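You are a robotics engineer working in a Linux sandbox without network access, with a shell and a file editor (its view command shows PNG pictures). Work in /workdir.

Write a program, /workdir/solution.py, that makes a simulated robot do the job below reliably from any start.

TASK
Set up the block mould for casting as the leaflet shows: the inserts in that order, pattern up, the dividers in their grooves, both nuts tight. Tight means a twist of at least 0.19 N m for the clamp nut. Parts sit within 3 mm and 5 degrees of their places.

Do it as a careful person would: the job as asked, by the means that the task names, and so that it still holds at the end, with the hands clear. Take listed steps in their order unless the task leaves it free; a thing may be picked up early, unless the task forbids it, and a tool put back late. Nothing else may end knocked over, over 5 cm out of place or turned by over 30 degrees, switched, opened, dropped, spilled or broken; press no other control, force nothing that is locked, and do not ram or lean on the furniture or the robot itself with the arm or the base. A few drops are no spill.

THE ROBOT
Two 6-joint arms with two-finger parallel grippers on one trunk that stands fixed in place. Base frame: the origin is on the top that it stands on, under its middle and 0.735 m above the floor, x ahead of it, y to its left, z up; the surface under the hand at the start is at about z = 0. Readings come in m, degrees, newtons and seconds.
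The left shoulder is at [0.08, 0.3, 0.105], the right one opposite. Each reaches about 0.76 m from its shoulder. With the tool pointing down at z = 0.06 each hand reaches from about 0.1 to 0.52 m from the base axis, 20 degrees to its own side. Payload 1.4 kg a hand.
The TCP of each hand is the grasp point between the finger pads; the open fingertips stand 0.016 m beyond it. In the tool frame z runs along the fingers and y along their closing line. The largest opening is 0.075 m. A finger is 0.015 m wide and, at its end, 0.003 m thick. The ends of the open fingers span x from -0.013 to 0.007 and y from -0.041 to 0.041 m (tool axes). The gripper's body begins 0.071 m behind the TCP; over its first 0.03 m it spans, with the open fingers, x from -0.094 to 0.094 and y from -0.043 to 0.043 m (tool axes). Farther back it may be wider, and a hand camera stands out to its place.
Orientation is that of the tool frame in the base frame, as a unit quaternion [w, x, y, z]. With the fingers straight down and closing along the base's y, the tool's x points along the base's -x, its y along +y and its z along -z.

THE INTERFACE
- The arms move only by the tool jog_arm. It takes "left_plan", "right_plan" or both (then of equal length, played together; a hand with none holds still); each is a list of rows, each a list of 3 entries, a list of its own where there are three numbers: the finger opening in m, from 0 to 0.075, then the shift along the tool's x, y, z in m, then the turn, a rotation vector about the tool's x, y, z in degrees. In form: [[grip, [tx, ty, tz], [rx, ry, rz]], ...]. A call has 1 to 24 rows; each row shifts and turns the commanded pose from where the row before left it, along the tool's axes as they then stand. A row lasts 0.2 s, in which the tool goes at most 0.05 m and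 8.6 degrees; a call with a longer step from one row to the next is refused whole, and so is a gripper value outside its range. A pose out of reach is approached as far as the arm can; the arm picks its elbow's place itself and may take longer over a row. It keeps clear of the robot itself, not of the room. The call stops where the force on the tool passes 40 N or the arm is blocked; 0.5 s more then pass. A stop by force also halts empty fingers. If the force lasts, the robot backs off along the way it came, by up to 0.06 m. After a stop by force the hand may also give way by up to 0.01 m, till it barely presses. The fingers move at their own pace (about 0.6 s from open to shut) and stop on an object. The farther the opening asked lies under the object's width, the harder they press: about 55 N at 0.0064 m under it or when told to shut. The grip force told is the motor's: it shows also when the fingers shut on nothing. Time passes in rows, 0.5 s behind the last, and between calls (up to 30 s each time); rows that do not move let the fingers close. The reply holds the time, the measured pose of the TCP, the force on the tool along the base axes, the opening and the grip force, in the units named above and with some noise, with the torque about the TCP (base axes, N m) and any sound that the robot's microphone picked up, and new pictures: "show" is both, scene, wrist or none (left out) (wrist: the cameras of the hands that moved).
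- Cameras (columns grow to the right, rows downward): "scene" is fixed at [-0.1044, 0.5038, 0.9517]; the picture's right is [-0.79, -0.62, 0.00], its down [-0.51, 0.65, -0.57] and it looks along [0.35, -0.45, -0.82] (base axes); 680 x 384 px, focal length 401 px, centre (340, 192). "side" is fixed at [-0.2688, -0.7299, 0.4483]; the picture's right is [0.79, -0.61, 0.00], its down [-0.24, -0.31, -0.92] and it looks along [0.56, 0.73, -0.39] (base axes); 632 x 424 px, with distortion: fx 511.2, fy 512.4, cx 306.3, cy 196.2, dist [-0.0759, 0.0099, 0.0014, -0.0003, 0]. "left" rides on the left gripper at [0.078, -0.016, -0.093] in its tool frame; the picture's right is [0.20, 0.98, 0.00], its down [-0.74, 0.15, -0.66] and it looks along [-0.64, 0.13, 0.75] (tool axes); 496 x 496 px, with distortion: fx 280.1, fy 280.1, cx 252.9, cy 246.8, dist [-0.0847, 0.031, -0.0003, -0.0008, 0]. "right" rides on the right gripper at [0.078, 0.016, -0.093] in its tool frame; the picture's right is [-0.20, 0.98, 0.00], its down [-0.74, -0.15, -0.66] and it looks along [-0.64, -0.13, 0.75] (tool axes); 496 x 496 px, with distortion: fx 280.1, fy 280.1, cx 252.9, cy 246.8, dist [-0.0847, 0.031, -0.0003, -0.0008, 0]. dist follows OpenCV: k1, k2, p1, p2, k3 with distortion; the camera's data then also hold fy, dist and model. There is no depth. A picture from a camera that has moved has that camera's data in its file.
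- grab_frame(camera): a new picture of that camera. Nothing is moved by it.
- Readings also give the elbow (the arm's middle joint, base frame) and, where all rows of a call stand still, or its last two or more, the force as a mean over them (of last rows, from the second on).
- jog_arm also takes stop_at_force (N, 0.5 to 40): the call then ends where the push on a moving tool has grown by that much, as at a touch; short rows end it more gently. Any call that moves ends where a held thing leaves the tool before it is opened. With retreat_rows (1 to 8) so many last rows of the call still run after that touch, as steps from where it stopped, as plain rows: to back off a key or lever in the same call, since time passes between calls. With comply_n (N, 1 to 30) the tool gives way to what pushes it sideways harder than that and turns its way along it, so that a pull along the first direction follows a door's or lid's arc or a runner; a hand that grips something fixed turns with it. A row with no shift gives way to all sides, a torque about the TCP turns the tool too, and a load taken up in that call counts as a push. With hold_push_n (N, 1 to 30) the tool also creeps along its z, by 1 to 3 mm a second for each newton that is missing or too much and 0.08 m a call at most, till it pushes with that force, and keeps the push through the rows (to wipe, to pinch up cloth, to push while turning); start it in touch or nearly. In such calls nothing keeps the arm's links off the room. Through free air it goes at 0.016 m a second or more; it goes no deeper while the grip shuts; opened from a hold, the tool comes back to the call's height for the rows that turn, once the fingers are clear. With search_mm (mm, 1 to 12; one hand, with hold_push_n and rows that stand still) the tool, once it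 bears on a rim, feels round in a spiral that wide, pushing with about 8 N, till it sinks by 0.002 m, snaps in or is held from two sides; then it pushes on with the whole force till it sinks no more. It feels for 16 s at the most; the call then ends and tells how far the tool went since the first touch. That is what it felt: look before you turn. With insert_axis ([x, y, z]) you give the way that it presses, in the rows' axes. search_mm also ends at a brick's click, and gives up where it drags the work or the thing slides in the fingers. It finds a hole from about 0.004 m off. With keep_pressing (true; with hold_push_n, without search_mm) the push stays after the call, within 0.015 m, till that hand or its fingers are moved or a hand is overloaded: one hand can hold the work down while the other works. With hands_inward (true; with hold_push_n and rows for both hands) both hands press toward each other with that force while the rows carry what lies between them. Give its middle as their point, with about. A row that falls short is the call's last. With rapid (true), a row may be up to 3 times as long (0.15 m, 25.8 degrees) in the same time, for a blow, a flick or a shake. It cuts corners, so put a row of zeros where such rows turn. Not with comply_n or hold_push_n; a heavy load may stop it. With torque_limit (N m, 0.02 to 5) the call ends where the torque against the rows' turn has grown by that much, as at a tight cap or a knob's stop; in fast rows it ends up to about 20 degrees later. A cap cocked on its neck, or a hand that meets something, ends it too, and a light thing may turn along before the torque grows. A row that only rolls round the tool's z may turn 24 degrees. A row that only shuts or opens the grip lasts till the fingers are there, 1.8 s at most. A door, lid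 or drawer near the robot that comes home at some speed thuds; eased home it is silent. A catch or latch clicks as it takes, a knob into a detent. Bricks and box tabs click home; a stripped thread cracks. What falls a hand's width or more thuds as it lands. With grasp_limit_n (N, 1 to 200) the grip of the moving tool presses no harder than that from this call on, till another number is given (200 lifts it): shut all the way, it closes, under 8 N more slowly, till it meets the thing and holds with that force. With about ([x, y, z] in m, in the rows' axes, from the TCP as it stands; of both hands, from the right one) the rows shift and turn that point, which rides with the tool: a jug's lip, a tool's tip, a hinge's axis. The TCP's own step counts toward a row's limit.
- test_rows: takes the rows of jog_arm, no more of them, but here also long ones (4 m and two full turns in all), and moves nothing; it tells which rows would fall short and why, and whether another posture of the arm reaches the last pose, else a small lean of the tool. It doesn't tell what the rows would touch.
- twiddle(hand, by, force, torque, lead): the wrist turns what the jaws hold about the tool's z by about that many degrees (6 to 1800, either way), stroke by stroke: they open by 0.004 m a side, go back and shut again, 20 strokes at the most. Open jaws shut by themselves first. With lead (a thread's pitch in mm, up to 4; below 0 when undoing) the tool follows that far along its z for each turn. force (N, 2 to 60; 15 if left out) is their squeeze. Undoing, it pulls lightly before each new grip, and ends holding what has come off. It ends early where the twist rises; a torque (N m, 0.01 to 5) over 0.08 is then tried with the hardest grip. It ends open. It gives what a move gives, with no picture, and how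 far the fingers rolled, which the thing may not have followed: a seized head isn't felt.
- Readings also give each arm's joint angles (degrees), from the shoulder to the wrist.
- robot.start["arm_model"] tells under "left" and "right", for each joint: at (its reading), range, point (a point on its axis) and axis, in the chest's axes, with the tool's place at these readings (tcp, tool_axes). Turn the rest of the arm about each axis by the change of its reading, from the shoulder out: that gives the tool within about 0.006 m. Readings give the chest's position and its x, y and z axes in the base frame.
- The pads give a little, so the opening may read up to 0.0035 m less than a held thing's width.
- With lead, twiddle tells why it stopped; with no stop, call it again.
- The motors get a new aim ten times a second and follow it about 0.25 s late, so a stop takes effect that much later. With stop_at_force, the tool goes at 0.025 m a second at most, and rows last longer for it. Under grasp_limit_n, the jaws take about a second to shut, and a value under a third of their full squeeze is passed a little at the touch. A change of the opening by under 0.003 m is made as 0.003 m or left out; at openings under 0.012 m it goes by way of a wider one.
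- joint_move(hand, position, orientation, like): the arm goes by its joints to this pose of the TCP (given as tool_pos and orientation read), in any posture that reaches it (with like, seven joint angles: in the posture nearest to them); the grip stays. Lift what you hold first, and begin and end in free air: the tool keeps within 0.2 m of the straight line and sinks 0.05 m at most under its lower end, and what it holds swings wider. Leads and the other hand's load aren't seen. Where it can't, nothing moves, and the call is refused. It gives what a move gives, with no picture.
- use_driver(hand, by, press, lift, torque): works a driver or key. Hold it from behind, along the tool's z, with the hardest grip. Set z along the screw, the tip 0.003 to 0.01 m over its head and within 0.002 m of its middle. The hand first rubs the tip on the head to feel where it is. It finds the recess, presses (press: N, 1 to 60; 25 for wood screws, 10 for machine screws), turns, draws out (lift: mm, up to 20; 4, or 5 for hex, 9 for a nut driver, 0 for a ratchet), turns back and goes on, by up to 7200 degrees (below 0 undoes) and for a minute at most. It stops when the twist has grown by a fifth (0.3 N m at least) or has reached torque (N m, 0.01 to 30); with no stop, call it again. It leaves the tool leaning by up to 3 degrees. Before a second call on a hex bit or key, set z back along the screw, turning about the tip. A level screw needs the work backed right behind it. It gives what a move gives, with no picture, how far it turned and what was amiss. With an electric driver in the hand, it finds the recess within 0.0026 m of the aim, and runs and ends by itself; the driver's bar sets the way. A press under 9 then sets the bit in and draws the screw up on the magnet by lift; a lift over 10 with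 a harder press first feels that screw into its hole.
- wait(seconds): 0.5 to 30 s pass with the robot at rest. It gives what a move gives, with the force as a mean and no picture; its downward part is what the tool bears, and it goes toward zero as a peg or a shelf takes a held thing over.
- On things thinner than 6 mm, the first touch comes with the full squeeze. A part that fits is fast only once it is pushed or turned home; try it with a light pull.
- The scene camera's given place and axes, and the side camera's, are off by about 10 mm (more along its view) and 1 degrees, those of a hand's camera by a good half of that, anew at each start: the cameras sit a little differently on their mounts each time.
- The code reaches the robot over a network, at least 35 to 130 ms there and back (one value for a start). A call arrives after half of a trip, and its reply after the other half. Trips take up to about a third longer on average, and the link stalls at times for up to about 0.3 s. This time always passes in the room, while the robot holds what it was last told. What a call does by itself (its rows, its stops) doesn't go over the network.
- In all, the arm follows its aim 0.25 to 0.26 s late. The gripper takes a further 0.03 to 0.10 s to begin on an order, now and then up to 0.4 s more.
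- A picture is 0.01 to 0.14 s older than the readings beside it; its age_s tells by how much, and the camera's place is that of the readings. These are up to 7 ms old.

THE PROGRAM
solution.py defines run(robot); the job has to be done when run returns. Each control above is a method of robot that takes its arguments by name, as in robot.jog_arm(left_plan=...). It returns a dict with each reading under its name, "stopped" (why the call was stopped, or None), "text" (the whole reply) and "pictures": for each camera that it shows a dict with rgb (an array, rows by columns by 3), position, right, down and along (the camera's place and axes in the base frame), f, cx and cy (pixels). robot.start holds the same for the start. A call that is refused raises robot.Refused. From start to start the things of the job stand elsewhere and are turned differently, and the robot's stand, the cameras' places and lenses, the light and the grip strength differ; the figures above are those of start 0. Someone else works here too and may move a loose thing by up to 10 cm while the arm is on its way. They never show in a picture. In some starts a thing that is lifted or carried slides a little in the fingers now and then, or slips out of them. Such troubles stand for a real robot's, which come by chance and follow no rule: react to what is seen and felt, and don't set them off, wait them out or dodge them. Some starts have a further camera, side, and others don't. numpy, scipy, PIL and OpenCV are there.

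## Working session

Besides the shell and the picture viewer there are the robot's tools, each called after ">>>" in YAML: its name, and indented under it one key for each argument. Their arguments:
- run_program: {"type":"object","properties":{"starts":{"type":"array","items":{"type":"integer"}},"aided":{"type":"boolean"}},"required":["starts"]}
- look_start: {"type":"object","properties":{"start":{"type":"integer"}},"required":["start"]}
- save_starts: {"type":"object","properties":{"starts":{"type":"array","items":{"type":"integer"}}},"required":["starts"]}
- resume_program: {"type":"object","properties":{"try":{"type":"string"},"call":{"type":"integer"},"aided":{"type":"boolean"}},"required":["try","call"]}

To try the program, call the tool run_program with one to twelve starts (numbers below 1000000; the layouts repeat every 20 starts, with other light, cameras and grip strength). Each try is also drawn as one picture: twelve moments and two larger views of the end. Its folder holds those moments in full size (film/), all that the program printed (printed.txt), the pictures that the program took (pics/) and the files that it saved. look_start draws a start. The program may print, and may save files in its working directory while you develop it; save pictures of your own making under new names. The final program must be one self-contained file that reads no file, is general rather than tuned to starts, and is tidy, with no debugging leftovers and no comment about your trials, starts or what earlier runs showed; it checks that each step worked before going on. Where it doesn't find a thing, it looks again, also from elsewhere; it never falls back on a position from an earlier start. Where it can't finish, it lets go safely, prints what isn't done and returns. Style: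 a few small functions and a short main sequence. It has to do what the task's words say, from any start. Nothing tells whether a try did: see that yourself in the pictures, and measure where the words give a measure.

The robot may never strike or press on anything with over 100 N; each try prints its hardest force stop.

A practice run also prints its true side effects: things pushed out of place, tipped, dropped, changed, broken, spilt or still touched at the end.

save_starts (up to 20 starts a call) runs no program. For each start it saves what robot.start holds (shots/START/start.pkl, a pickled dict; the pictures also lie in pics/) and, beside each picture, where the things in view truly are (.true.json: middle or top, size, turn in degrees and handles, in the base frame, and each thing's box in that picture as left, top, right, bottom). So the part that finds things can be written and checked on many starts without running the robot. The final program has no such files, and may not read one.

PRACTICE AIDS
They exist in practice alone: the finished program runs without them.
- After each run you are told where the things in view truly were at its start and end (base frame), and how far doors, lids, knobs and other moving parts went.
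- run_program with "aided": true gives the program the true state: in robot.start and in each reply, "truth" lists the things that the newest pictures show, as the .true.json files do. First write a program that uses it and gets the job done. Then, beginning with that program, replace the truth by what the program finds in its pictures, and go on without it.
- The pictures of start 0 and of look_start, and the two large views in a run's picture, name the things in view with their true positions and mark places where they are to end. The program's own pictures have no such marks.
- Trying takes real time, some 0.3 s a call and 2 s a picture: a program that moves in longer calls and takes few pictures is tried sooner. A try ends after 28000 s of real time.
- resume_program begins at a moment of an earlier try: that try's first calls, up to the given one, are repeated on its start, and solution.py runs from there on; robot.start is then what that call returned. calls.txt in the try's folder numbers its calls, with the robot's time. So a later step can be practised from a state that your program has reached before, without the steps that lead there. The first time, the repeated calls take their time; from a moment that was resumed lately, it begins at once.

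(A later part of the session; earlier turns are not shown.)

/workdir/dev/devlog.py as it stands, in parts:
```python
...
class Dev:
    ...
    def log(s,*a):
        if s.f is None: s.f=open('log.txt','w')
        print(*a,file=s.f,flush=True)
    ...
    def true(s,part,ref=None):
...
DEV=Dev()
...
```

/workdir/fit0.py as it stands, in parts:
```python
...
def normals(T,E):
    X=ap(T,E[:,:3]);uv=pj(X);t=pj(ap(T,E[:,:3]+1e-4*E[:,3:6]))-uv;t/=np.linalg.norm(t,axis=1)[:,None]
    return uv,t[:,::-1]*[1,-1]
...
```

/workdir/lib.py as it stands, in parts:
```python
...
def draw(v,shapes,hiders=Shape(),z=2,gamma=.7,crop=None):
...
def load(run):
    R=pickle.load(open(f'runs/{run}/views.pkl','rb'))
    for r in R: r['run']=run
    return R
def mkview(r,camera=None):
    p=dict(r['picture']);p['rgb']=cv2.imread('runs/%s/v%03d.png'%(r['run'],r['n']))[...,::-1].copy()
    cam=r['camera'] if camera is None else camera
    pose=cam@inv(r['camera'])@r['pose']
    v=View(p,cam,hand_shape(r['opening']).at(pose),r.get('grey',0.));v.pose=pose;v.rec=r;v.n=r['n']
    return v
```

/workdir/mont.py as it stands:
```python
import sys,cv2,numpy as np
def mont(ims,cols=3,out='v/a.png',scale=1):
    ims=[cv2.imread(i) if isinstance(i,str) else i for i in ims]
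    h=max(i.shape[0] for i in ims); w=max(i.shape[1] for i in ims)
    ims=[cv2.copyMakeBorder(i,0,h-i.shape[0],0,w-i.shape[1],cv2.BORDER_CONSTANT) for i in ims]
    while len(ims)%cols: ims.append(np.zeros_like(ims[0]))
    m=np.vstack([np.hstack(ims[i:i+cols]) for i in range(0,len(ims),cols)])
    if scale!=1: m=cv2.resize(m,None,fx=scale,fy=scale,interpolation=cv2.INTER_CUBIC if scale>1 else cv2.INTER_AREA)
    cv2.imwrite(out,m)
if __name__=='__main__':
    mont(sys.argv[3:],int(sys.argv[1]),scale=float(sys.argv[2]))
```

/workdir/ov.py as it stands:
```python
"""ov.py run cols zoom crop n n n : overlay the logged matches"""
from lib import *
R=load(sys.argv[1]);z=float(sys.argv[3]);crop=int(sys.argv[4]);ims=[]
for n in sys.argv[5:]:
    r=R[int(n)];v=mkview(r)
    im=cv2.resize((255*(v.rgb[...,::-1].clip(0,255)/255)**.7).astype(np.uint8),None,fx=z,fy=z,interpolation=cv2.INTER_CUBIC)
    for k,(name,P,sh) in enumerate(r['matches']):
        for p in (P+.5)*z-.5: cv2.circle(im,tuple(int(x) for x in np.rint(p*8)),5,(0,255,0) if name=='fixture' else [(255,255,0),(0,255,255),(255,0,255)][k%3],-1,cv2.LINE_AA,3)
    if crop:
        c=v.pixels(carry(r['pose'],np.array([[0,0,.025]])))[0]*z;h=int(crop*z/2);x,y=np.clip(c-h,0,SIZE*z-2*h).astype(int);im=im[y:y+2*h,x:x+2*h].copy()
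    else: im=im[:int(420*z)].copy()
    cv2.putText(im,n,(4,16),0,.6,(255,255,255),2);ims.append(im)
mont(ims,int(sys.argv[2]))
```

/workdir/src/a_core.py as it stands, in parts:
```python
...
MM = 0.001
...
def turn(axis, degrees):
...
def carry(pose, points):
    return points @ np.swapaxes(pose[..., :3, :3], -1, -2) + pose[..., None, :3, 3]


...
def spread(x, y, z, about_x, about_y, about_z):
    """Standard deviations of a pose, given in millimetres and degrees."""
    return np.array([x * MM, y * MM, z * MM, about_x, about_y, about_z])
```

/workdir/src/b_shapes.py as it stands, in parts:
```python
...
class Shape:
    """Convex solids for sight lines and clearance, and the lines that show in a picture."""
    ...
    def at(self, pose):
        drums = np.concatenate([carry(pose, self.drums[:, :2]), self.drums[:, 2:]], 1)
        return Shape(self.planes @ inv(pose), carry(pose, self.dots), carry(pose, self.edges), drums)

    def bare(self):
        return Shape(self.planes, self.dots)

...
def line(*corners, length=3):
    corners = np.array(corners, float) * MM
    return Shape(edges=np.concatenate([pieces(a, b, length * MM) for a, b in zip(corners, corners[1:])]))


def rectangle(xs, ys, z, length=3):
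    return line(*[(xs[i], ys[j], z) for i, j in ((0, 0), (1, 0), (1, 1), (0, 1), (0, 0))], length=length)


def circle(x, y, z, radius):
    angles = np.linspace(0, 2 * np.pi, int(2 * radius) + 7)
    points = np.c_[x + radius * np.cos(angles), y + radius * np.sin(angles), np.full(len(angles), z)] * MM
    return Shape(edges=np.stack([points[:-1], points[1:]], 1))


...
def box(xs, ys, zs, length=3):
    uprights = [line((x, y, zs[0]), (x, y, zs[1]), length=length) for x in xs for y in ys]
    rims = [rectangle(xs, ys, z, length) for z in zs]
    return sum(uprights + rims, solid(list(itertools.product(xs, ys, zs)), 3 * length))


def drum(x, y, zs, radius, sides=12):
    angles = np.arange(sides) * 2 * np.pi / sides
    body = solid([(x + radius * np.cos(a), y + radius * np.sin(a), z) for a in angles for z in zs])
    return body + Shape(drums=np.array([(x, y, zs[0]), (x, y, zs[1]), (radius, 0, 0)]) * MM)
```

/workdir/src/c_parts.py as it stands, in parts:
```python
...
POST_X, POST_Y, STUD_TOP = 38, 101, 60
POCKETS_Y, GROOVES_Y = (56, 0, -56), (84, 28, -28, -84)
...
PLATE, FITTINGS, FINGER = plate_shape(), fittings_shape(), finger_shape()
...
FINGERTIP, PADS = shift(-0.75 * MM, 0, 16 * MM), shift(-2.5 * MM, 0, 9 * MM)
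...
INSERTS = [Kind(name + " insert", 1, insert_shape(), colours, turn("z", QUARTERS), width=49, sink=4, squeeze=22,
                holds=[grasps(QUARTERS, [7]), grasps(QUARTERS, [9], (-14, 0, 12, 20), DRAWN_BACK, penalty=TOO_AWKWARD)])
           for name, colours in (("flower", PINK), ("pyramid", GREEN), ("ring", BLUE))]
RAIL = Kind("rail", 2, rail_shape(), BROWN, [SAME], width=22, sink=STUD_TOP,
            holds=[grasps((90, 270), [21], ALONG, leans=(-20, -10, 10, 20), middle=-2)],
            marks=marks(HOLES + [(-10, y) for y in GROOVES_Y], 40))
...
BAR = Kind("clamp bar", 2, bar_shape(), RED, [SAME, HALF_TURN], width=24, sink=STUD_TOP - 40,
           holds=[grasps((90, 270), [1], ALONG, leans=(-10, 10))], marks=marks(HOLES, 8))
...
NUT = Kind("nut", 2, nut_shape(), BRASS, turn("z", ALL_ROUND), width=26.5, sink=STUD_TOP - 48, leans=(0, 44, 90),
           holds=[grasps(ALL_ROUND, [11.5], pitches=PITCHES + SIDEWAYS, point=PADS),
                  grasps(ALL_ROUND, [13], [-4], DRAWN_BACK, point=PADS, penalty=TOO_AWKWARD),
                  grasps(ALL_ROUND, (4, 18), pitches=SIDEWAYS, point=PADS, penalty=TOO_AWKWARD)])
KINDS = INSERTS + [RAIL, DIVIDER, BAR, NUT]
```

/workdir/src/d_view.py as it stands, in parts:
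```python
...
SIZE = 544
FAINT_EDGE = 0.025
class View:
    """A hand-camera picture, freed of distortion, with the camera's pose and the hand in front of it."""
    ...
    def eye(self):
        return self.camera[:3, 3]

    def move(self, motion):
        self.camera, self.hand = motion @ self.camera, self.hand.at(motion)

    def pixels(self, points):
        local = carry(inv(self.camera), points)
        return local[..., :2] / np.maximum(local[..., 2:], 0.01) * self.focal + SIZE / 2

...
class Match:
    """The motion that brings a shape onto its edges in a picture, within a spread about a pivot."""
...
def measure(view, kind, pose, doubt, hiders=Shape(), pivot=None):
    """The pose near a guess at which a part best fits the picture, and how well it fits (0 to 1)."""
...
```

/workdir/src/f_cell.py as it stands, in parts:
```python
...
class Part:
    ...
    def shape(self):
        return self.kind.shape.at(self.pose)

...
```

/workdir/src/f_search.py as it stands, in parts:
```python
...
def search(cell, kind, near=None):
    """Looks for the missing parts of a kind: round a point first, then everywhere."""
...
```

```bash
cd /workdir; cat > rs.py <<'E'
import sys,glob,re,numpy as np
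kind=sys.argv[2]
def nums(s): return np.array([float(x) for x in re.findall(r'-?\d+\.?\d*(?:e-?\d+)?',s)])
np.set_printoptions(precision=1,suppress=True,linewidth=170)
for f in sorted(glob.glob('runs/%s_start*/log.txt'%sys.argv[1])):
    L=open(f).read().splitlines();cur=None;held=None;off=None;first=None;pitch=None;downs=[]
    for l in L:
        if l.startswith('PLAN'):
            cur=kind in l.split('(')[0] and 'True' in l;first=True;downs=[]
            if cur:
                from scipy.spatial.transform import Rotation as R
                a=nums(l.split('array')[1]);m=R.from_rotvec(a[3:6],degrees=True).as_matrix();t=nums(l.split('array')[2]);mt=R.from_rotvec(t[3:6],degrees=True).as_matrix()
                pitch=np.degrees(np.arcsin(m[2,0]));side=l.split("'")[1][0];rel=np.degrees(np.arctan2(-m[1,0],-m[0,0]))
        if not cur: continue
        if 'held fit' in l and 'TRUE' in l: h=nums(l.split('TRUE')[1])[:3];hf=l.split()[2:5]
        if l.startswith('  off'): off=nums(l)[:6];held=h;fit=hf;downs=[]
        if l.startswith('   down'): downs.append(nums(l)[1:4])
        if l.startswith(('RETRY','RESULT')) and first:
            first=False
            print(f.split('/')[1][:3],f.split('start')[1][:2].strip('/'),side,'p%.0f y%.0f'%(pitch,rel),' '.join(fit),'err',held,'off',off[:3],'d',*downs[:2],l.split()[0],nums(l.split('TRUE')[1])[:3] if 'RETRY' in l else '')
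E
python3 rs.py '02[58]' rail
```

```text
Traceback (most recent call last):
  File "/workdir/rs.py", line 12, in <module>
    a=nums(l.split('array')[1]);m=R.from_rotvec(a[3:6],degrees=True).as_matrix();t=nums(l.split('array')[2]);mt=R.from_rotvec(t[3:6],degrees=True).as_matrix()
           ~~~~~~~~~~~~~~~~^^^
IndexError: list index out of range
```

```bash
cd /workdir; python3 rs.py '028' rail
```

```text
028 16 l p-21 y-90 0.83 0.83 v53 err [1.6 1.1 0.8] off [ 0.5 -0.1 -0.3] d [ 1.9 -1.4 59.2] [ 0.8  0.1 54.9] RESULT 
028 16 l p-14 y90 0.86 0.87 v59 err [-0.3  1.   1. ] off [-0.3 -0.1  0.5] d [ 1.6  0.8 57.9] [ 0.1  0.2 49.6] RESULT 
028 23 l p-14 y-90 0.89 0.90 v71 err [2.1 1.2 2. ] off [-0.2 -0.2 -0.5] d [ 0.4 -0.2 58.7] [ 2.  -0.8 56.2] RETRY [ 4.   1.  59.5]
028 23 l p-14 y-90 0.88 0.82 v100 err [2.4 2.1 3.2] off [-0.5 -0.1 -1.7] d [ 0.2  0.1 56.8] [ 2.5 -1.1 55.7] RETRY [ 3.   2.  59.5]
028 23 l p-14 y90 0.86 0.87 v119 err [0.5 0.9 1.9] off [ 0.6  0.9 -0.3] d [ 1.   1.1 56.2] [ 0.5  1.3 47.2] RESULT 
028 24 r p-21 y90 0.84 0.84 v63 err [ 0.7 -0.9  2.3] off [-0.9 -0.1 -2.8] d [-0.  -0.8 56.9] [ 1.4  0.8 56.8] RETRY [ 3.  -1.  59.5]
028 24 l p-28 y90 0.87 0.59 v73 err [0.1 1.7 1.8] off [ 0.  -0.3 -0.3] d [ 1.2  0.6 59. ] [ 1.5  1.3 50.5] RESULT 
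028 25 l p-14 y-90 0.84 0.82 v57 err [ 1.9  0.7 -1.1] off [ 1.  -0.6 -0.4] d [-0.1 -0.4 59.9] [-0.1  0.3 54.6] RETRY [-0.   1.  13.5]
028 25 l p-7 y90 0.66 0.67 v83 err [ 1.  -0.   3.4] off [-1.  -6.1  0.1] d [ 0.   0.1 59.3] [-0.3 -0.5 56.3] RETRY [ 2.  -0.  59.5]
028 25 l p-7 y90 0.84 0.83 v115 err [1.5 1.2 2.6] off [-0.5  0.1 -2.1] d [ 1.  -0.6 57.2] [ 0.4 -0.7 56.8] RESULT 
028 29 l p-21 y-90 0.82 0.82 v57 err [1.2 1.7 0.4] off [-0.2  0.3  1.1] d [ 1.7  0.1 60.6] [ 0.7  0.3 56.2] RESULT 
028 29 l p-21 y90 0.85 0.85 v63 err [0.2 0.5 1.9] off [ 0.3 -0.5 -2.4] d [ 0.7  0.2 56.8] [ 0.1 -0.1 51. ] RESULT 
028 30 l p-14 y-90 0.76 0.79 v53 err [2.3 2.2 0.1] off [-0.3 -0.2  0.4] d [ 0.5  0.2 58.8] [-0.7 -1.  54.1] RESULT 
028 30 l p-7 y90 0.73 0.76 v58 err [1.  0.7 2. ] off [-0.  -0.2  2.5] d [ 2.1 -0.4 60.3] [ 0.5 -0.2 52.4] RESULT 
028 33 l p-14 y-90 0.86 0.67 v55 err [ 0.4  0.6 -0.5] off [-0.4 -0.5 -2. ] d [ 0.5 -0.  55.2] [ 0.7  1.  49.4] RESULT 
028 33 l p-14 y90 0.87 0.88 v61 err [0.6 0.4 1.4] off [-0.4  0.3 -1.9] d [ 0.8 -0.2 56.9] [ 0.7  0.7 49.8] RESULT 
028 37 l p-7 y-90 0.82 0.82 v121 err [1.2 0.9 1. ] off [-0.1 -1.1 -0.5] d [ 0.4  0.1 58.9] [ 0.2 -0.1 53.1] RESULT 
028 37 l p-7 y90 0.82 0.83 v127 err [-0.6  1.7  1.9] off [ 0.5  0.6 -1.4] d [ 2.3  0.6 58.1] [ 1.9  0.  57.5] RESULT 
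028 38 l p-28 y-90 0.88 0.48 v59 err [2.8 1.7 4.2] off [-0.9  1.4 -0.7] d [ 2.1 -1.7 62.1] [ 2.2 -0.2 59.2] RETRY [ 1.  -1.  45.5]
028 38 l p-21 y90 0.89 0.90 v75 err [0.3 1.7 1.1] off [ 1.4 -0.3 -0.6] d [ 0.5  0.4 57.8] [ 0.9  1.  51.6] RESULT 
028 39 l p-28 y-90 0.79 0.45 v112 err [2.5 4.2 3.5] off [ 0.4  0.5 -2. ] d [ 1.7  1.1 55.1] [ 1.7  1.1 54.5] RETRY [ 5.   2.7 59.5]
028 39 l p-35 y-90 0.83 0.83 v143 err [2.4 2.3 2.1] off [-0.5 -0.7 -0.6] d [-0.7  0.1 61.6] [ 0.9 -0.9 60.5] RETRY [ 3.   2.7 59.5]
028 39 l p-14 y90 0.74 0.58 v164 err [1.  0.7 1.7] off [-0.1  0.2 -0.2] d [ 0.6 -0.2 58.1] [-0.6  1.  49.9] RESULT 
028 40 l p-21 y-90 0.87 0.87 v59 err [2.7 2.2 4. ] off [-0.7 -0.2 -1.5] d [ 0.2 -0.4 58.7] [-0.4 -0.9 54.6] RESULT 
028 40 l p-7 y90 0.82 0.81 v65 err [0.4 0.4 2. ] off [ 0.5 -0.6 -2.5] d [ 0.6  0.8 56.2] [ 1.   0.7 48.1] RESULT 
```

```bash
cd /workdir; python3 ov.py 028_start23 2 1.7 0 71; cp v/a.png v/b.png;  python3 ov.py 028_start39 2 1.7 0 112; python3 - <<'E'
import cv2,numpy as np
a=cv2.imread('v/a.png');b=cv2.imread('v/b.png');print(a.shape,b.shape)
w=int(544*1.7)
cv2.imwrite('v/a.png',np.hstack([b[:,:w],a[:,:w]]))
E
grep -E "v(70|71) " runs/028_start23/log.txt | sed -E 's/ +/ /g'; grep -E "v(111|112) " runs/028_start39/log.txt | sed -E 's/ +/ /g'; cat lib.py
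```

```text
(714, 1850, 3) (714, 1850, 3)
 v70 fixture n285 0.77 [ 0.22 0.78 -0.58 0.02 -0.19 0.04] +- [0.27 0.29 0.73 0.14 0.22 0.1 ]
 v70 rail n123 0.90 [-1.26 -0.12 0.08 0.07 -0.04 0.24] +- [0.11 0.08 0.15 0.27 0.1 0.09]
 v70 rail n120 0.89 [-1.59 -0.09 0.34 0.05 -0.05 0.25] +- [0.29 0.08 0.24 0.28 0.1 0.09]
 held fit 0.90 0.90 v70 1 [-1.14 -0.1 -0.88 0.07 0.11 0.24] TRUE [1.7 0.8 2.2] tilt 0 dyaw 0.1
 v71 fixture n276 0.75 [-0.44 -0.29 -0.23 0.07 0.11 -0.07] +- [0.25 0.29 0.71 0.15 0.21 0.1 ]
 v71 rail n123 0.90 [-1.32 -0.16 0.09 0.07 -0.04 0.28] +- [0.11 0.08 0.15 0.27 0.1 0.09]
 v71 rail n121 0.91 [-1.73 -0.12 0.41 0.03 -0.04 0.28] +- [0.21 0.08 0.2 0.27 0.1 0.09]
 held fit 0.89 0.90 v71 1 [-1.2 -0.14 -0.87 0.07 0.12 0.28] TRUE [2.1 1.2 2. ] tilt 1 dyaw 0.1
 v111 fixture n258 0.76 [-1.11 0.49 -1.23 -0.03 -0.02 0.14] +- [0.23 0.32 0.99 0.13 0.21 0.13]
 v111 rail n122 0.75 [ 1.96 -0.2 -2.22 0.06 -0.03 0.21] +- [0.1 0.07 0.13 0.23 0.08 0.14]
 v111 rail n40 0.51 [-1.01 0.26 -0.91 0.42 0.22 0.29] +- [0.7 0.21 0.65 0.2 0.07 0.2 ]
 held fit 0.82 0.43 v111 1 [ 1.49 -0.19 -1.09 0.06 -0.11 0.21] TRUE [2.3 3.1 3.1] tilt 2 dyaw -0.1
 v112 fixture n255 0.74 [-0.5 -0.77 0.34 0.06 0.06 0.17] +- [0.24 0.33 0.96 0.13 0.21 0.13]
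 v112 rail n120 0.71 [ 1.63 -0.18 -2. 0.03 -0.01 0.19] +- [0.11 0.07 0.14 0.25 0.08 0.14]
 v112 rail n49 0.50 [-0.61 0.08 -0.55 0.52 -0.92 0.56] +- [0.65 0.15 0.61 0.21 0.09 0.2 ]
 held fit 0.79 0.45 v112 1 [ 1.15 -0.17 -0.87 0.03 -0.1 0.19] TRUE [2.5 4.2 3.5] tilt 1 dyaw -0.1
import glob,pickle,time,sys,os
for _f in sorted(glob.glob('/workdir/src/[a-y]_*.py')): exec(compile(open(_f).read(),_f,'exec'))
from mont import mont
np.set_printoptions(precision=2,suppress=True,linewidth=150)
def cam_of(p):
    T=shift(*p['position']);T[:3,:3]=Rotation.from_matrix(np.array([p['right'],p['down'],p['along']]).T).as_matrix();return T
def tool_of(r,s):
    T=shift(*r[s+'_tool_pos']);T[:3,:3]=Rotation.from_quat(np.roll(r[s+'_orientation'],-1)).as_matrix();return T
def oldviews(path):
    log=pickle.load(open(path,'rb'));out=[];last=None
    for s,r in log:
        if 'left_tool_pos' in r: last=r
        if 'taken' in r:
            p=r['pictures'][s];T=tool_of(last,s)
            v=View(p,cam_of(p),hand_shape(last[s+'_width']).at(T));v.tool=T;v.side=s;v.w=last[s+'_width'];v.truth=r.get('truth');v.reading=last
            out.append(v)
    return out
def draw(v,shapes,hiders=Shape(),z=2,gamma=.7,crop=None):
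    im=(255*(v.rgb[...,::-1].clip(0,255)/255)**gamma).astype(np.uint8)
    im=cv2.resize(im,None,fx=z,fy=z,interpolation=cv2.INTER_CUBIC)
    allp=[]
    for k,s in enumerate(shapes):
        L=v.lines(s,hiders)
        if len(L)==0: continue
        P=(v.pixels(L.mean(1))+.5)*z-.5;allp.append(P)
        for p in P: cv2.circle(im,tuple(int(x) for x in np.rint(p*8)),6,[(0,255,0),(255,255,0),(0,255,255),(255,0,255)][k%4],-1,cv2.LINE_AA,3)
    if crop and allp:
        c=(allp[0].min(0)+allp[0].max(0))/2;h=crop*z//2
        x,y=np.clip(c-h,0,SIZE*z-2*h).astype(int);im=im[y:y+2*h,x:x+2*h]
    return im
exec(open('/workdir/dev/devlog.py').read())
def load(run):
    R=pickle.load(open(f'runs/{run}/views.pkl','rb'))
    for r in R: r['run']=run
    return R
def mkview(r,camera=None):
    p=dict(r['picture']);p['rgb']=cv2.imread('runs/%s/v%03d.png'%(r['run'],r['n']))[...,::-1].copy()
    cam=r['camera'] if camera is None else camera
    pose=cam@inv(r['camera'])@r['pose']
    v=View(p,cam,hand_shape(r['opening']).at(pose),r.get('grey',0.));v.pose=pose;v.rec=r;v.n=r['n']
    return v
```

View /workdir/v/a.png

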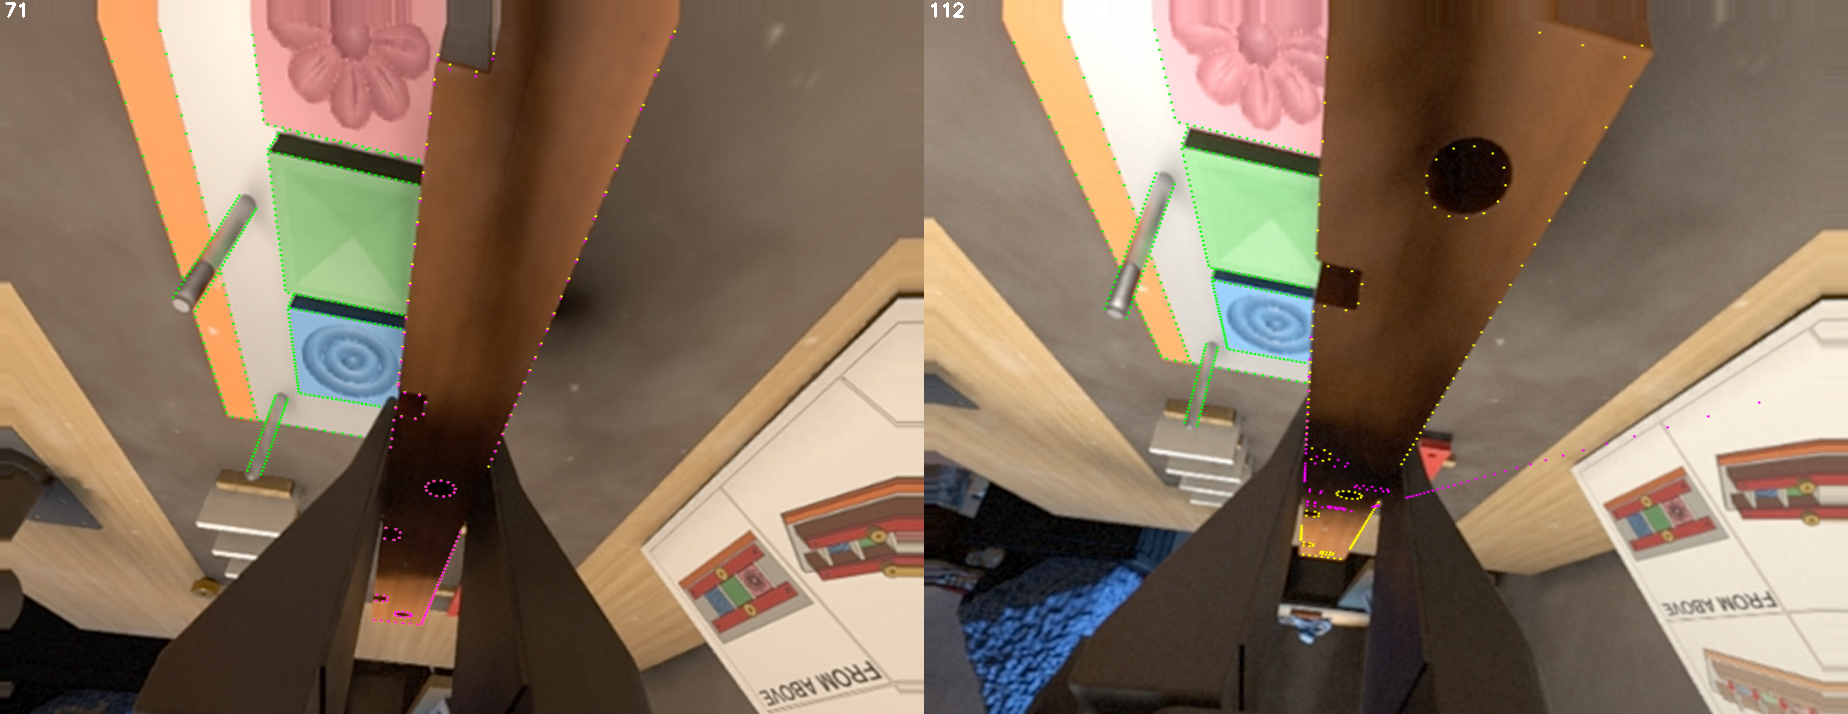

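```bash
cd /workdir; cat > z1.py <<'E'
from lib import *
ims=[]
for run,n in (('028_start23',71),('028_start39',112),('028_start23',66-2),('028_start16',53)):
    R=load(run);r=R[n];v=mkview(r);plate=r['plate']
    sh=PLATE.at(plate)+sum((KINDS[k].shape.at(p) for k,p,pl in r['parts'] if pl),Shape())
    hid=sum((KINDS[k].shape.bare().at(p) for k,p,pl in r['parts'] if not pl),Shape())
    m=Match(v,sh,r['pose'],spread(3,3,3,1,1,1),hid);v.move(inv(m.motion))
    z=6;im=draw(v,[sh],hid,z=z)
    for pt in ((-38,0,45),(-38,-101,35),(-20,28,14)):
        c=v.pixels(carry(plate,np.array([pt])*MM))[0]*z;h=230;x,y=np.clip(c-h,0,SIZE*z-2*h).astype(int);ims.append(im[y:y+2*h,x:x+2*h].copy())
mont([ims[i+3*j] for i in range(3) for j in range(4)],4)
E
python3 z1.py
```

```text
(no output)
```

View /workdir/v/a.png

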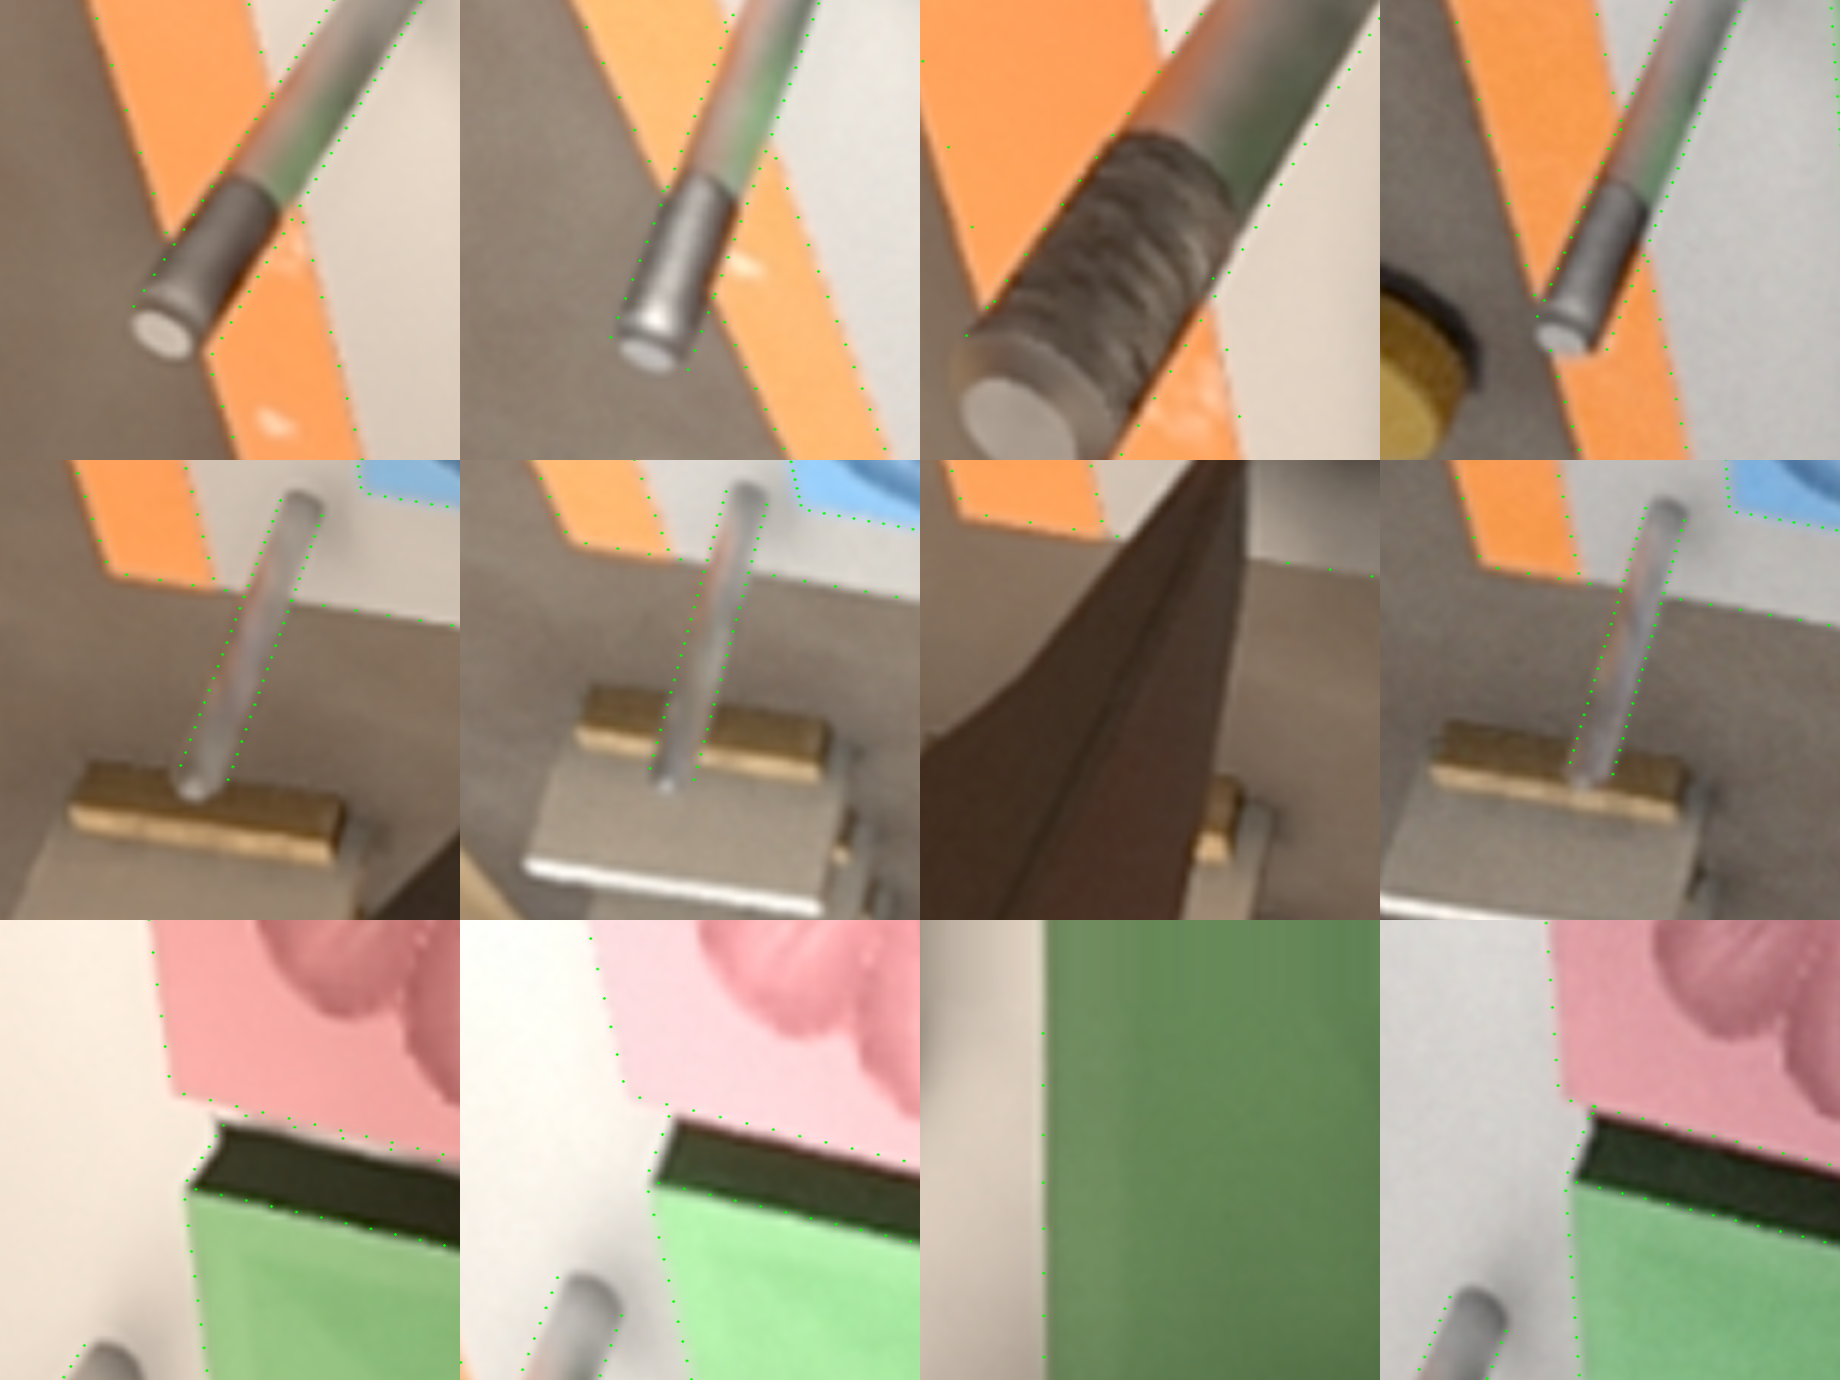

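```bash
cd /workdir; cat > hb.py <<'E'
"""held-part bias: hb.py variant"""
from lib import *
import re
var=sys.argv[1]
exec(open('hbv.py').read())
DEV.log=lambda *a:None;DEV.quiet=True
class C: pass
res={}
for f in sorted(glob.glob('runs/028_start*/log.txt')):
    run=f.split('/')[1];R=load(run);sel=[];first=False
    for l in open(f):
        if l.startswith('PLAN'): first='True' in l;last=None;kn=l[5:].split(' (')[0]
        if 'held fit' in l: n=int(re.search(r' v(\d+) ',l).group(1));hf=float(l.split()[2])
        if l.startswith('  off') and first: last=n,hf
        if l.startswith(('RETRY','RESULT','   down','   dipped')) and first and last:
            first=False
            if last[1]>.5 and not any(k==kn and r_==run and False for k,r_ in ()): sel.append((last[0],kn))
    cnt={}
    for n,kn in sel:
        if not re.search(sys.argv[2] if len(sys.argv)>2 else '.',kn): continue
        r=R[n];v=mkview(r);plate=r['plate']
        parts=[Part(KINDS[k],p) for k,p,pl in r['parts']]
        for p,(k,_,pl) in zip(parts,r['parts']): p.placed=pl
        held=min((p for p in parts if not p.placed and p.kind.name==kn),key=lambda p:norm(p.middle-r['pose'][:3,3]))
        fx=sum((p.shape for p in parts if p.placed),PLATE.at(plate));loose=sum((p.shape.bare() for p in parts if not p.placed),Shape())
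        m=Match(v,fx,r['pose'],spread(3,3,3,1,1,1),loose);mv=inv(m.motion);v.move(mv);hand=mv@r['pose'];held.pose=mv@held.pose
        sq=np.eye(4);kind=held.kind
        if kind in INSERTS:
            cl=(inv(hand)@held.pose)[1,:3];sq[:3,:3]+=((r['opening']+.7*MM)/kind.width-1)*np.outer(cl,cl)
        pose,fit=measure(v,kind,held.pose@sq,spread(1.2,.25,.84,.3,1.2,.3),fx.bare(),hand@PADS);held.pose=pose@inv(sq)
        c=C();c.plate=plate;DEV.cell=c;DEV.truth=r['truth'];DEV.base=r['base']
        s=DEV.true(held);e=np.array([float(x) for x in s[6:s.index(']')].split()])
        # error in the hand's heading frame
        h=(inv(plate)@hand)[:3,:3];a=np.arctan2(h[1,1],h[0,1])-np.pi/2;eh=(turn('z',-np.degrees(a))[:3,:3]@e)
        k=kn.split()[-1]
        if kind in (RAIL,BAR,NUT): k+=' far' if (inv(plate)@held.pose)[0,3]>0 else ' near'
        res.setdefault(k,[]).append(np.r_[e,eh[:2],m.share,fit])
for k,a in res.items():
    a=np.array(a);print('%-10s n%2d mean'%(k,len(a)),a.mean(0),'sd',a.std(0)[:5])
E
cat > hbv.py <<'E'
def make(gamma):
    def edges_near(self, middles, normals, reach):
        offsets = np.arange(-reach - 2, reach + 2.1, 0.5)
        across = middles[:, None] + offsets[:, None] * normals[:, None]
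        along = (normals[:, ::-1] * [1, -1])[:, None]
        if not hasattr(self,'lin'): self.lin=(self.rgb+12)**gamma
        profile = sum(cv2.remap(self.lin, np.float32(across + k * along), None, cv2.INTER_CUBIC) for k in range(-2, 3))
        slope = norm(ndimage.gaussian_filter1d(profile, 1.5, axis=1, order=1)/np.maximum(profile.mean(1,keepdims=True),1), axis=2) * 2 / np.sqrt(3)/gamma
        before, here, after = slope[:, 2:-4], slope[:, 3:-3], slope[:, 4:-2]
        merit = ((here > before) & (here >= after)) * here / (here + FAINT_EDGE) / (1 + (offsets[3:-3] / reach) ** 2)
        best = np.arange(len(merit)), merit.argmax(1)
        bend = np.minimum(before - 2 * here + after, -1e-9)[best]
        return offsets[3:-3][best[1]] + 0.25 * (before - after)[best] / bend, here[best] * (merit[best] > 0)
    return edges_near
if 'g1' in var: View.edges_near=make(1.0)
if 'g2' in var: View.edges_near=make(2.0)
if 'tip' in var:
    def plate_shape():
        shape = box((-70, 70), (-125, 125), (-12, 0), 5) + line((-54, -125, 0), (-54, 125, 0), length=5)
        for y in POCKETS_Y:
            shape += rectangle((-25, 25), (y - 25, y + 25), 0, 4)
        for x, y in itertools.product((-POST_X, POST_X), (-POST_Y, 0, POST_Y)):
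            shape += drum(x, y, (0, 49 if y else STUD_TOP - 1), 3, 6)
            if not y: shape+=circle(x,0,STUD_TOP,2)
        return shape
    PLATE=plate_shape()
E
(time python3 hb.py base > o1.txt) 2>&1 | grep real & python3 hb.py g1 > o2.txt; wait; cat o1.txt; echo; cat o2.txt
```

```text
real	1m24.994s
insert     n33 mean [ 0.02  0.35 -0.08 -0.25  0.01  0.76  0.75] sd [0.26 0.79 0.59 0.82 0.27]
rail far   n13 mean [ 1.92  1.48  1.66 -1.5   1.8   0.7   0.85] sd [0.76 1.02 1.68 0.97 1.02]
rail near  n12 mean [ 0.49  1.37  1.87 -1.37  0.49  0.77  0.83] sd [0.55 1.41 0.61 1.41 0.55]
divider    n45 mean [-0.76  0.28  0.52 -0.76  0.28  0.73  0.78] sd [1.01 0.59 0.82 1.01 0.59]
bar far    n11 mean [ 0.53 -1.74  1.27 -1.74 -0.53  0.66  0.85] sd [0.9  1.62 1.82 1.62 0.9 ]
bar near   n11 mean [ 0.04 -0.92  1.48 -0.92 -0.04  0.6   0.84] sd [0.91 0.97 1.23 0.97 0.91]
nut far    n13 mean [ 0.35 -0.77  0.52 -0.56 -0.8   0.66  0.73] sd [1.2  2.65 1.56 1.64 2.35]
nut near   n 7 mean [0.57 0.26 0.69 0.56 0.07 0.6  0.7 ] sd [0.38 0.62 0.77 0.56 0.53]

insert     n33 mean [-0.01  0.31 -0.27 -0.25  0.    0.78  0.77] sd [0.29 0.81 0.57 0.84 0.28]
rail far   n13 mean [ 1.35  1.17  1.46 -1.15  1.32  0.82  0.85] sd [0.68 0.55 1.12 0.58 0.74]
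rail near  n12 mean [ 0.78  1.25  1.73 -1.25  0.78  0.82  0.85] sd [0.56 1.43 0.56 1.43 0.56]
divider    n45 mean [-0.88  0.32  0.6  -0.88  0.32  0.76  0.83] sd [0.87 0.54 0.8  0.87 0.55]
bar far    n11 mean [ 0.34 -1.6   1.28 -1.6  -0.34  0.66  0.88] sd [0.91 1.56 1.92 1.56 0.92]
bar near   n11 mean [ 0.26 -1.02  1.95 -1.02 -0.27  0.64  0.88] sd [0.85 0.99 1.28 0.99 0.85]
nut far    n13 mean [ 0.34 -0.72  0.45 -0.59 -0.77  0.65  0.72] sd [1.29 2.58 1.55 1.54 2.37]
nut near   n 7 mean [0.51 0.31 0.71 0.36 0.06 0.63 0.67] sd [0.38 0.46 0.68 0.55 0.53]
```

```bash
cd /workdir; python3 hb.py g2 > o1.txt & python3 hb.py g1tip > o2.txt; wait; cat o1.txt; echo; cat o2.txt
```

```text
insert     n33 mean [-0.05  0.31 -0.39 -0.27 -0.    0.77  0.77] sd [0.31 0.81 0.6  0.84 0.29]
rail far   n13 mean [ 1.05  1.09  1.51 -1.08  1.07  0.89  0.85] sd [0.65 0.49 0.98 0.52 0.63]
rail near  n12 mean [ 1.05  1.11  1.61 -1.11  1.05  0.82  0.84] sd [0.63 1.43 0.55 1.43 0.63]
divider    n45 mean [-0.94  0.35  0.64 -0.94  0.35  0.74  0.85] sd [0.83 0.49 0.77 0.83 0.49]
bar far    n11 mean [ 0.24 -1.57  1.35 -1.57 -0.24  0.63  0.88] sd [0.92 1.55 1.98 1.55 0.92]
bar near   n11 mean [ 0.55 -1.05  2.19 -1.06 -0.55  0.63  0.88] sd [0.9  0.92 1.36 0.92 0.89]
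nut far    n13 mean [ 0.28 -0.72  0.39 -0.64 -0.76  0.61  0.69] sd [1.38 2.45 1.58 1.41 2.34]
nut near   n 7 mean [0.4  0.24 0.8  0.28 0.05 0.59 0.62] sd [0.32 0.44 0.58 0.49 0.45]

insert     n33 mean [-0.01  0.31 -0.28 -0.24 -0.    0.76  0.77] sd [0.3  0.81 0.57 0.84 0.29]
rail far   n13 mean [ 1.21  1.13  1.18 -1.11  1.18  0.8   0.85] sd [0.69 0.56 1.26 0.59 0.74]
rail near  n12 mean [ 0.8   1.26  1.72 -1.26  0.8   0.81  0.85] sd [0.56 1.43 0.57 1.43 0.56]
divider    n45 mean [-0.86  0.32  0.57 -0.86  0.32  0.75  0.83] sd [0.89 0.52 0.81 0.89 0.52]
bar far    n11 mean [ 0.23 -1.4   0.98 -1.4  -0.23  0.65  0.88] sd [1.07 1.6  1.99 1.6  1.07]
bar near   n11 mean [ 0.38 -0.99  1.76 -0.99 -0.38  0.66  0.88] sd [0.9  0.9  1.32 0.9  0.9 ]
nut far    n13 mean [ 0.38 -1.22  0.46 -0.92 -1.13  0.65  0.72] sd [1.35 4.2  1.55 2.39 3.64]
nut near   n 7 mean [0.51 0.31 0.71 0.36 0.06 0.63 0.67] sd [0.38 0.46 0.68 0.55 0.53]
```

```bash
cd /workdir; python3 ov.py 028_start25 3 1.1 0 77 78 79 111 112 113;  grep -E "v(77|78|79) " runs/028_start25/log.txt | sed -E 's/ +/ /g; s/\+-.*//' | cut -c1-120; grep -E "seen.*rail|KNOWN rail" runs/028_start25/log.txt | head -12
```

```text
 v77 rail n155 0.58 [-0.01 0.62 0.11 -0.31 0.13 0.05] 
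 v77 rail n135 0.56 [ 2.41 7.02 -2.62 -0.79 0.32 -0. ] 
 v77 rail n177 0.50 [ 1.39 -0.61 -6.8 -2.49 1.99 -1.48] 
 v77 rail n150 0.60 [-0.14 0.49 0.01 -0. 0.5 -0.09] 
 v77 rail n208 0.67 [ 0.11 1.35 0.03 -0.53 -0.21 -0.06] 
 v77 rail n197 0.65 [ 0.44 -0.12 -0.86 0.52 -1.36 -0. ] 
 v77 rail n31 0.39 [ 0.95 0.37 1.65 -1.2 0.98 2.99] 
 v77 rail n0 0.00 [0. 0. 0. 0. 0. 0.] 
 v77 rail n201 0.63 [ 0.54 0.56 -1.24 0.55 -1.16 -0.02] 
 inspect v77 fit 0.61 [0.64 0.62] [ 2.15 11.12 -3.86 -1.8 0.41 0.07]
 v78 rail n162 0.65 [-0.05 -0.11 -0.51 -0.43 -0.05 0.06] 
 pick v78 fit 0.63 tilt 2 TRUE [ 1.6 -6. 3.8] tilt 0 dyaw 179.3
 v79 rail n105 0.59 [-0.62 -0.12 0.35 0.04 -0.66 -0.03] 
 v79 rail n115 0.69 [-6.23 -0.19 0.66 0.06 -1.25 0.06] 
 held fit 0.58 0.62 v79 0 [-0.46 -0.12 1.4 0.04 -0.81 -0.03] TRUE [ 1.9 -6.9 3. ] tilt 0 dyaw -179.7
  seen v7 rail 0.53 0.36 tilt 2 0 TRUE [ 0.3 -7.9  0.1] tilt 0 dyaw -1.1
  seen v7 rail 0.88 0.71 tilt 0 0 TRUE [-2.  -8.7  3.8] tilt 0 dyaw 0.1
  seen v8 rail 0.58 0.44 tilt 0 1 TRUE [  4.1 -14.2   5.3] tilt 0 dyaw -0.4
  seen v9 rail 0.50 0.26 tilt 2 1 TRUE [-3.5 18.3  4.2] tilt 0 dyaw 147.4
  seen v10 rail 0.49 0.32 tilt 3 1 TRUE [  5.  -13.4   0.8] tilt 0 dyaw -8.9
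  seen v10 rail 0.50 0.24 tilt 0 1 TRUE [  4.7 -27.    2.1] tilt 0 dyaw -19.2
  seen v11 rail 0.75 0.62 tilt 1 1 TRUE [ 1.1 -1.  -0.3] tilt 0 dyaw 179.4
  seen v11 rail 0.87 0.67 tilt 0 1 TRUE [-1.1  0.1  1.3] tilt 0 dyaw 0.5
KNOWN rail 0.71 tilt 0 TRUE [-2.  -8.7  3.8] tilt 0 dyaw 0.1
KNOWN rail 0.62 tilt 1 TRUE [ 1.1 -1.  -0.3] tilt 0 dyaw 179.4
  seen v110 rail 0.82 0.74 tilt 1 0 TRUE [ 2.3 -8.3  6.1] tilt 0 dyaw -0.1
```

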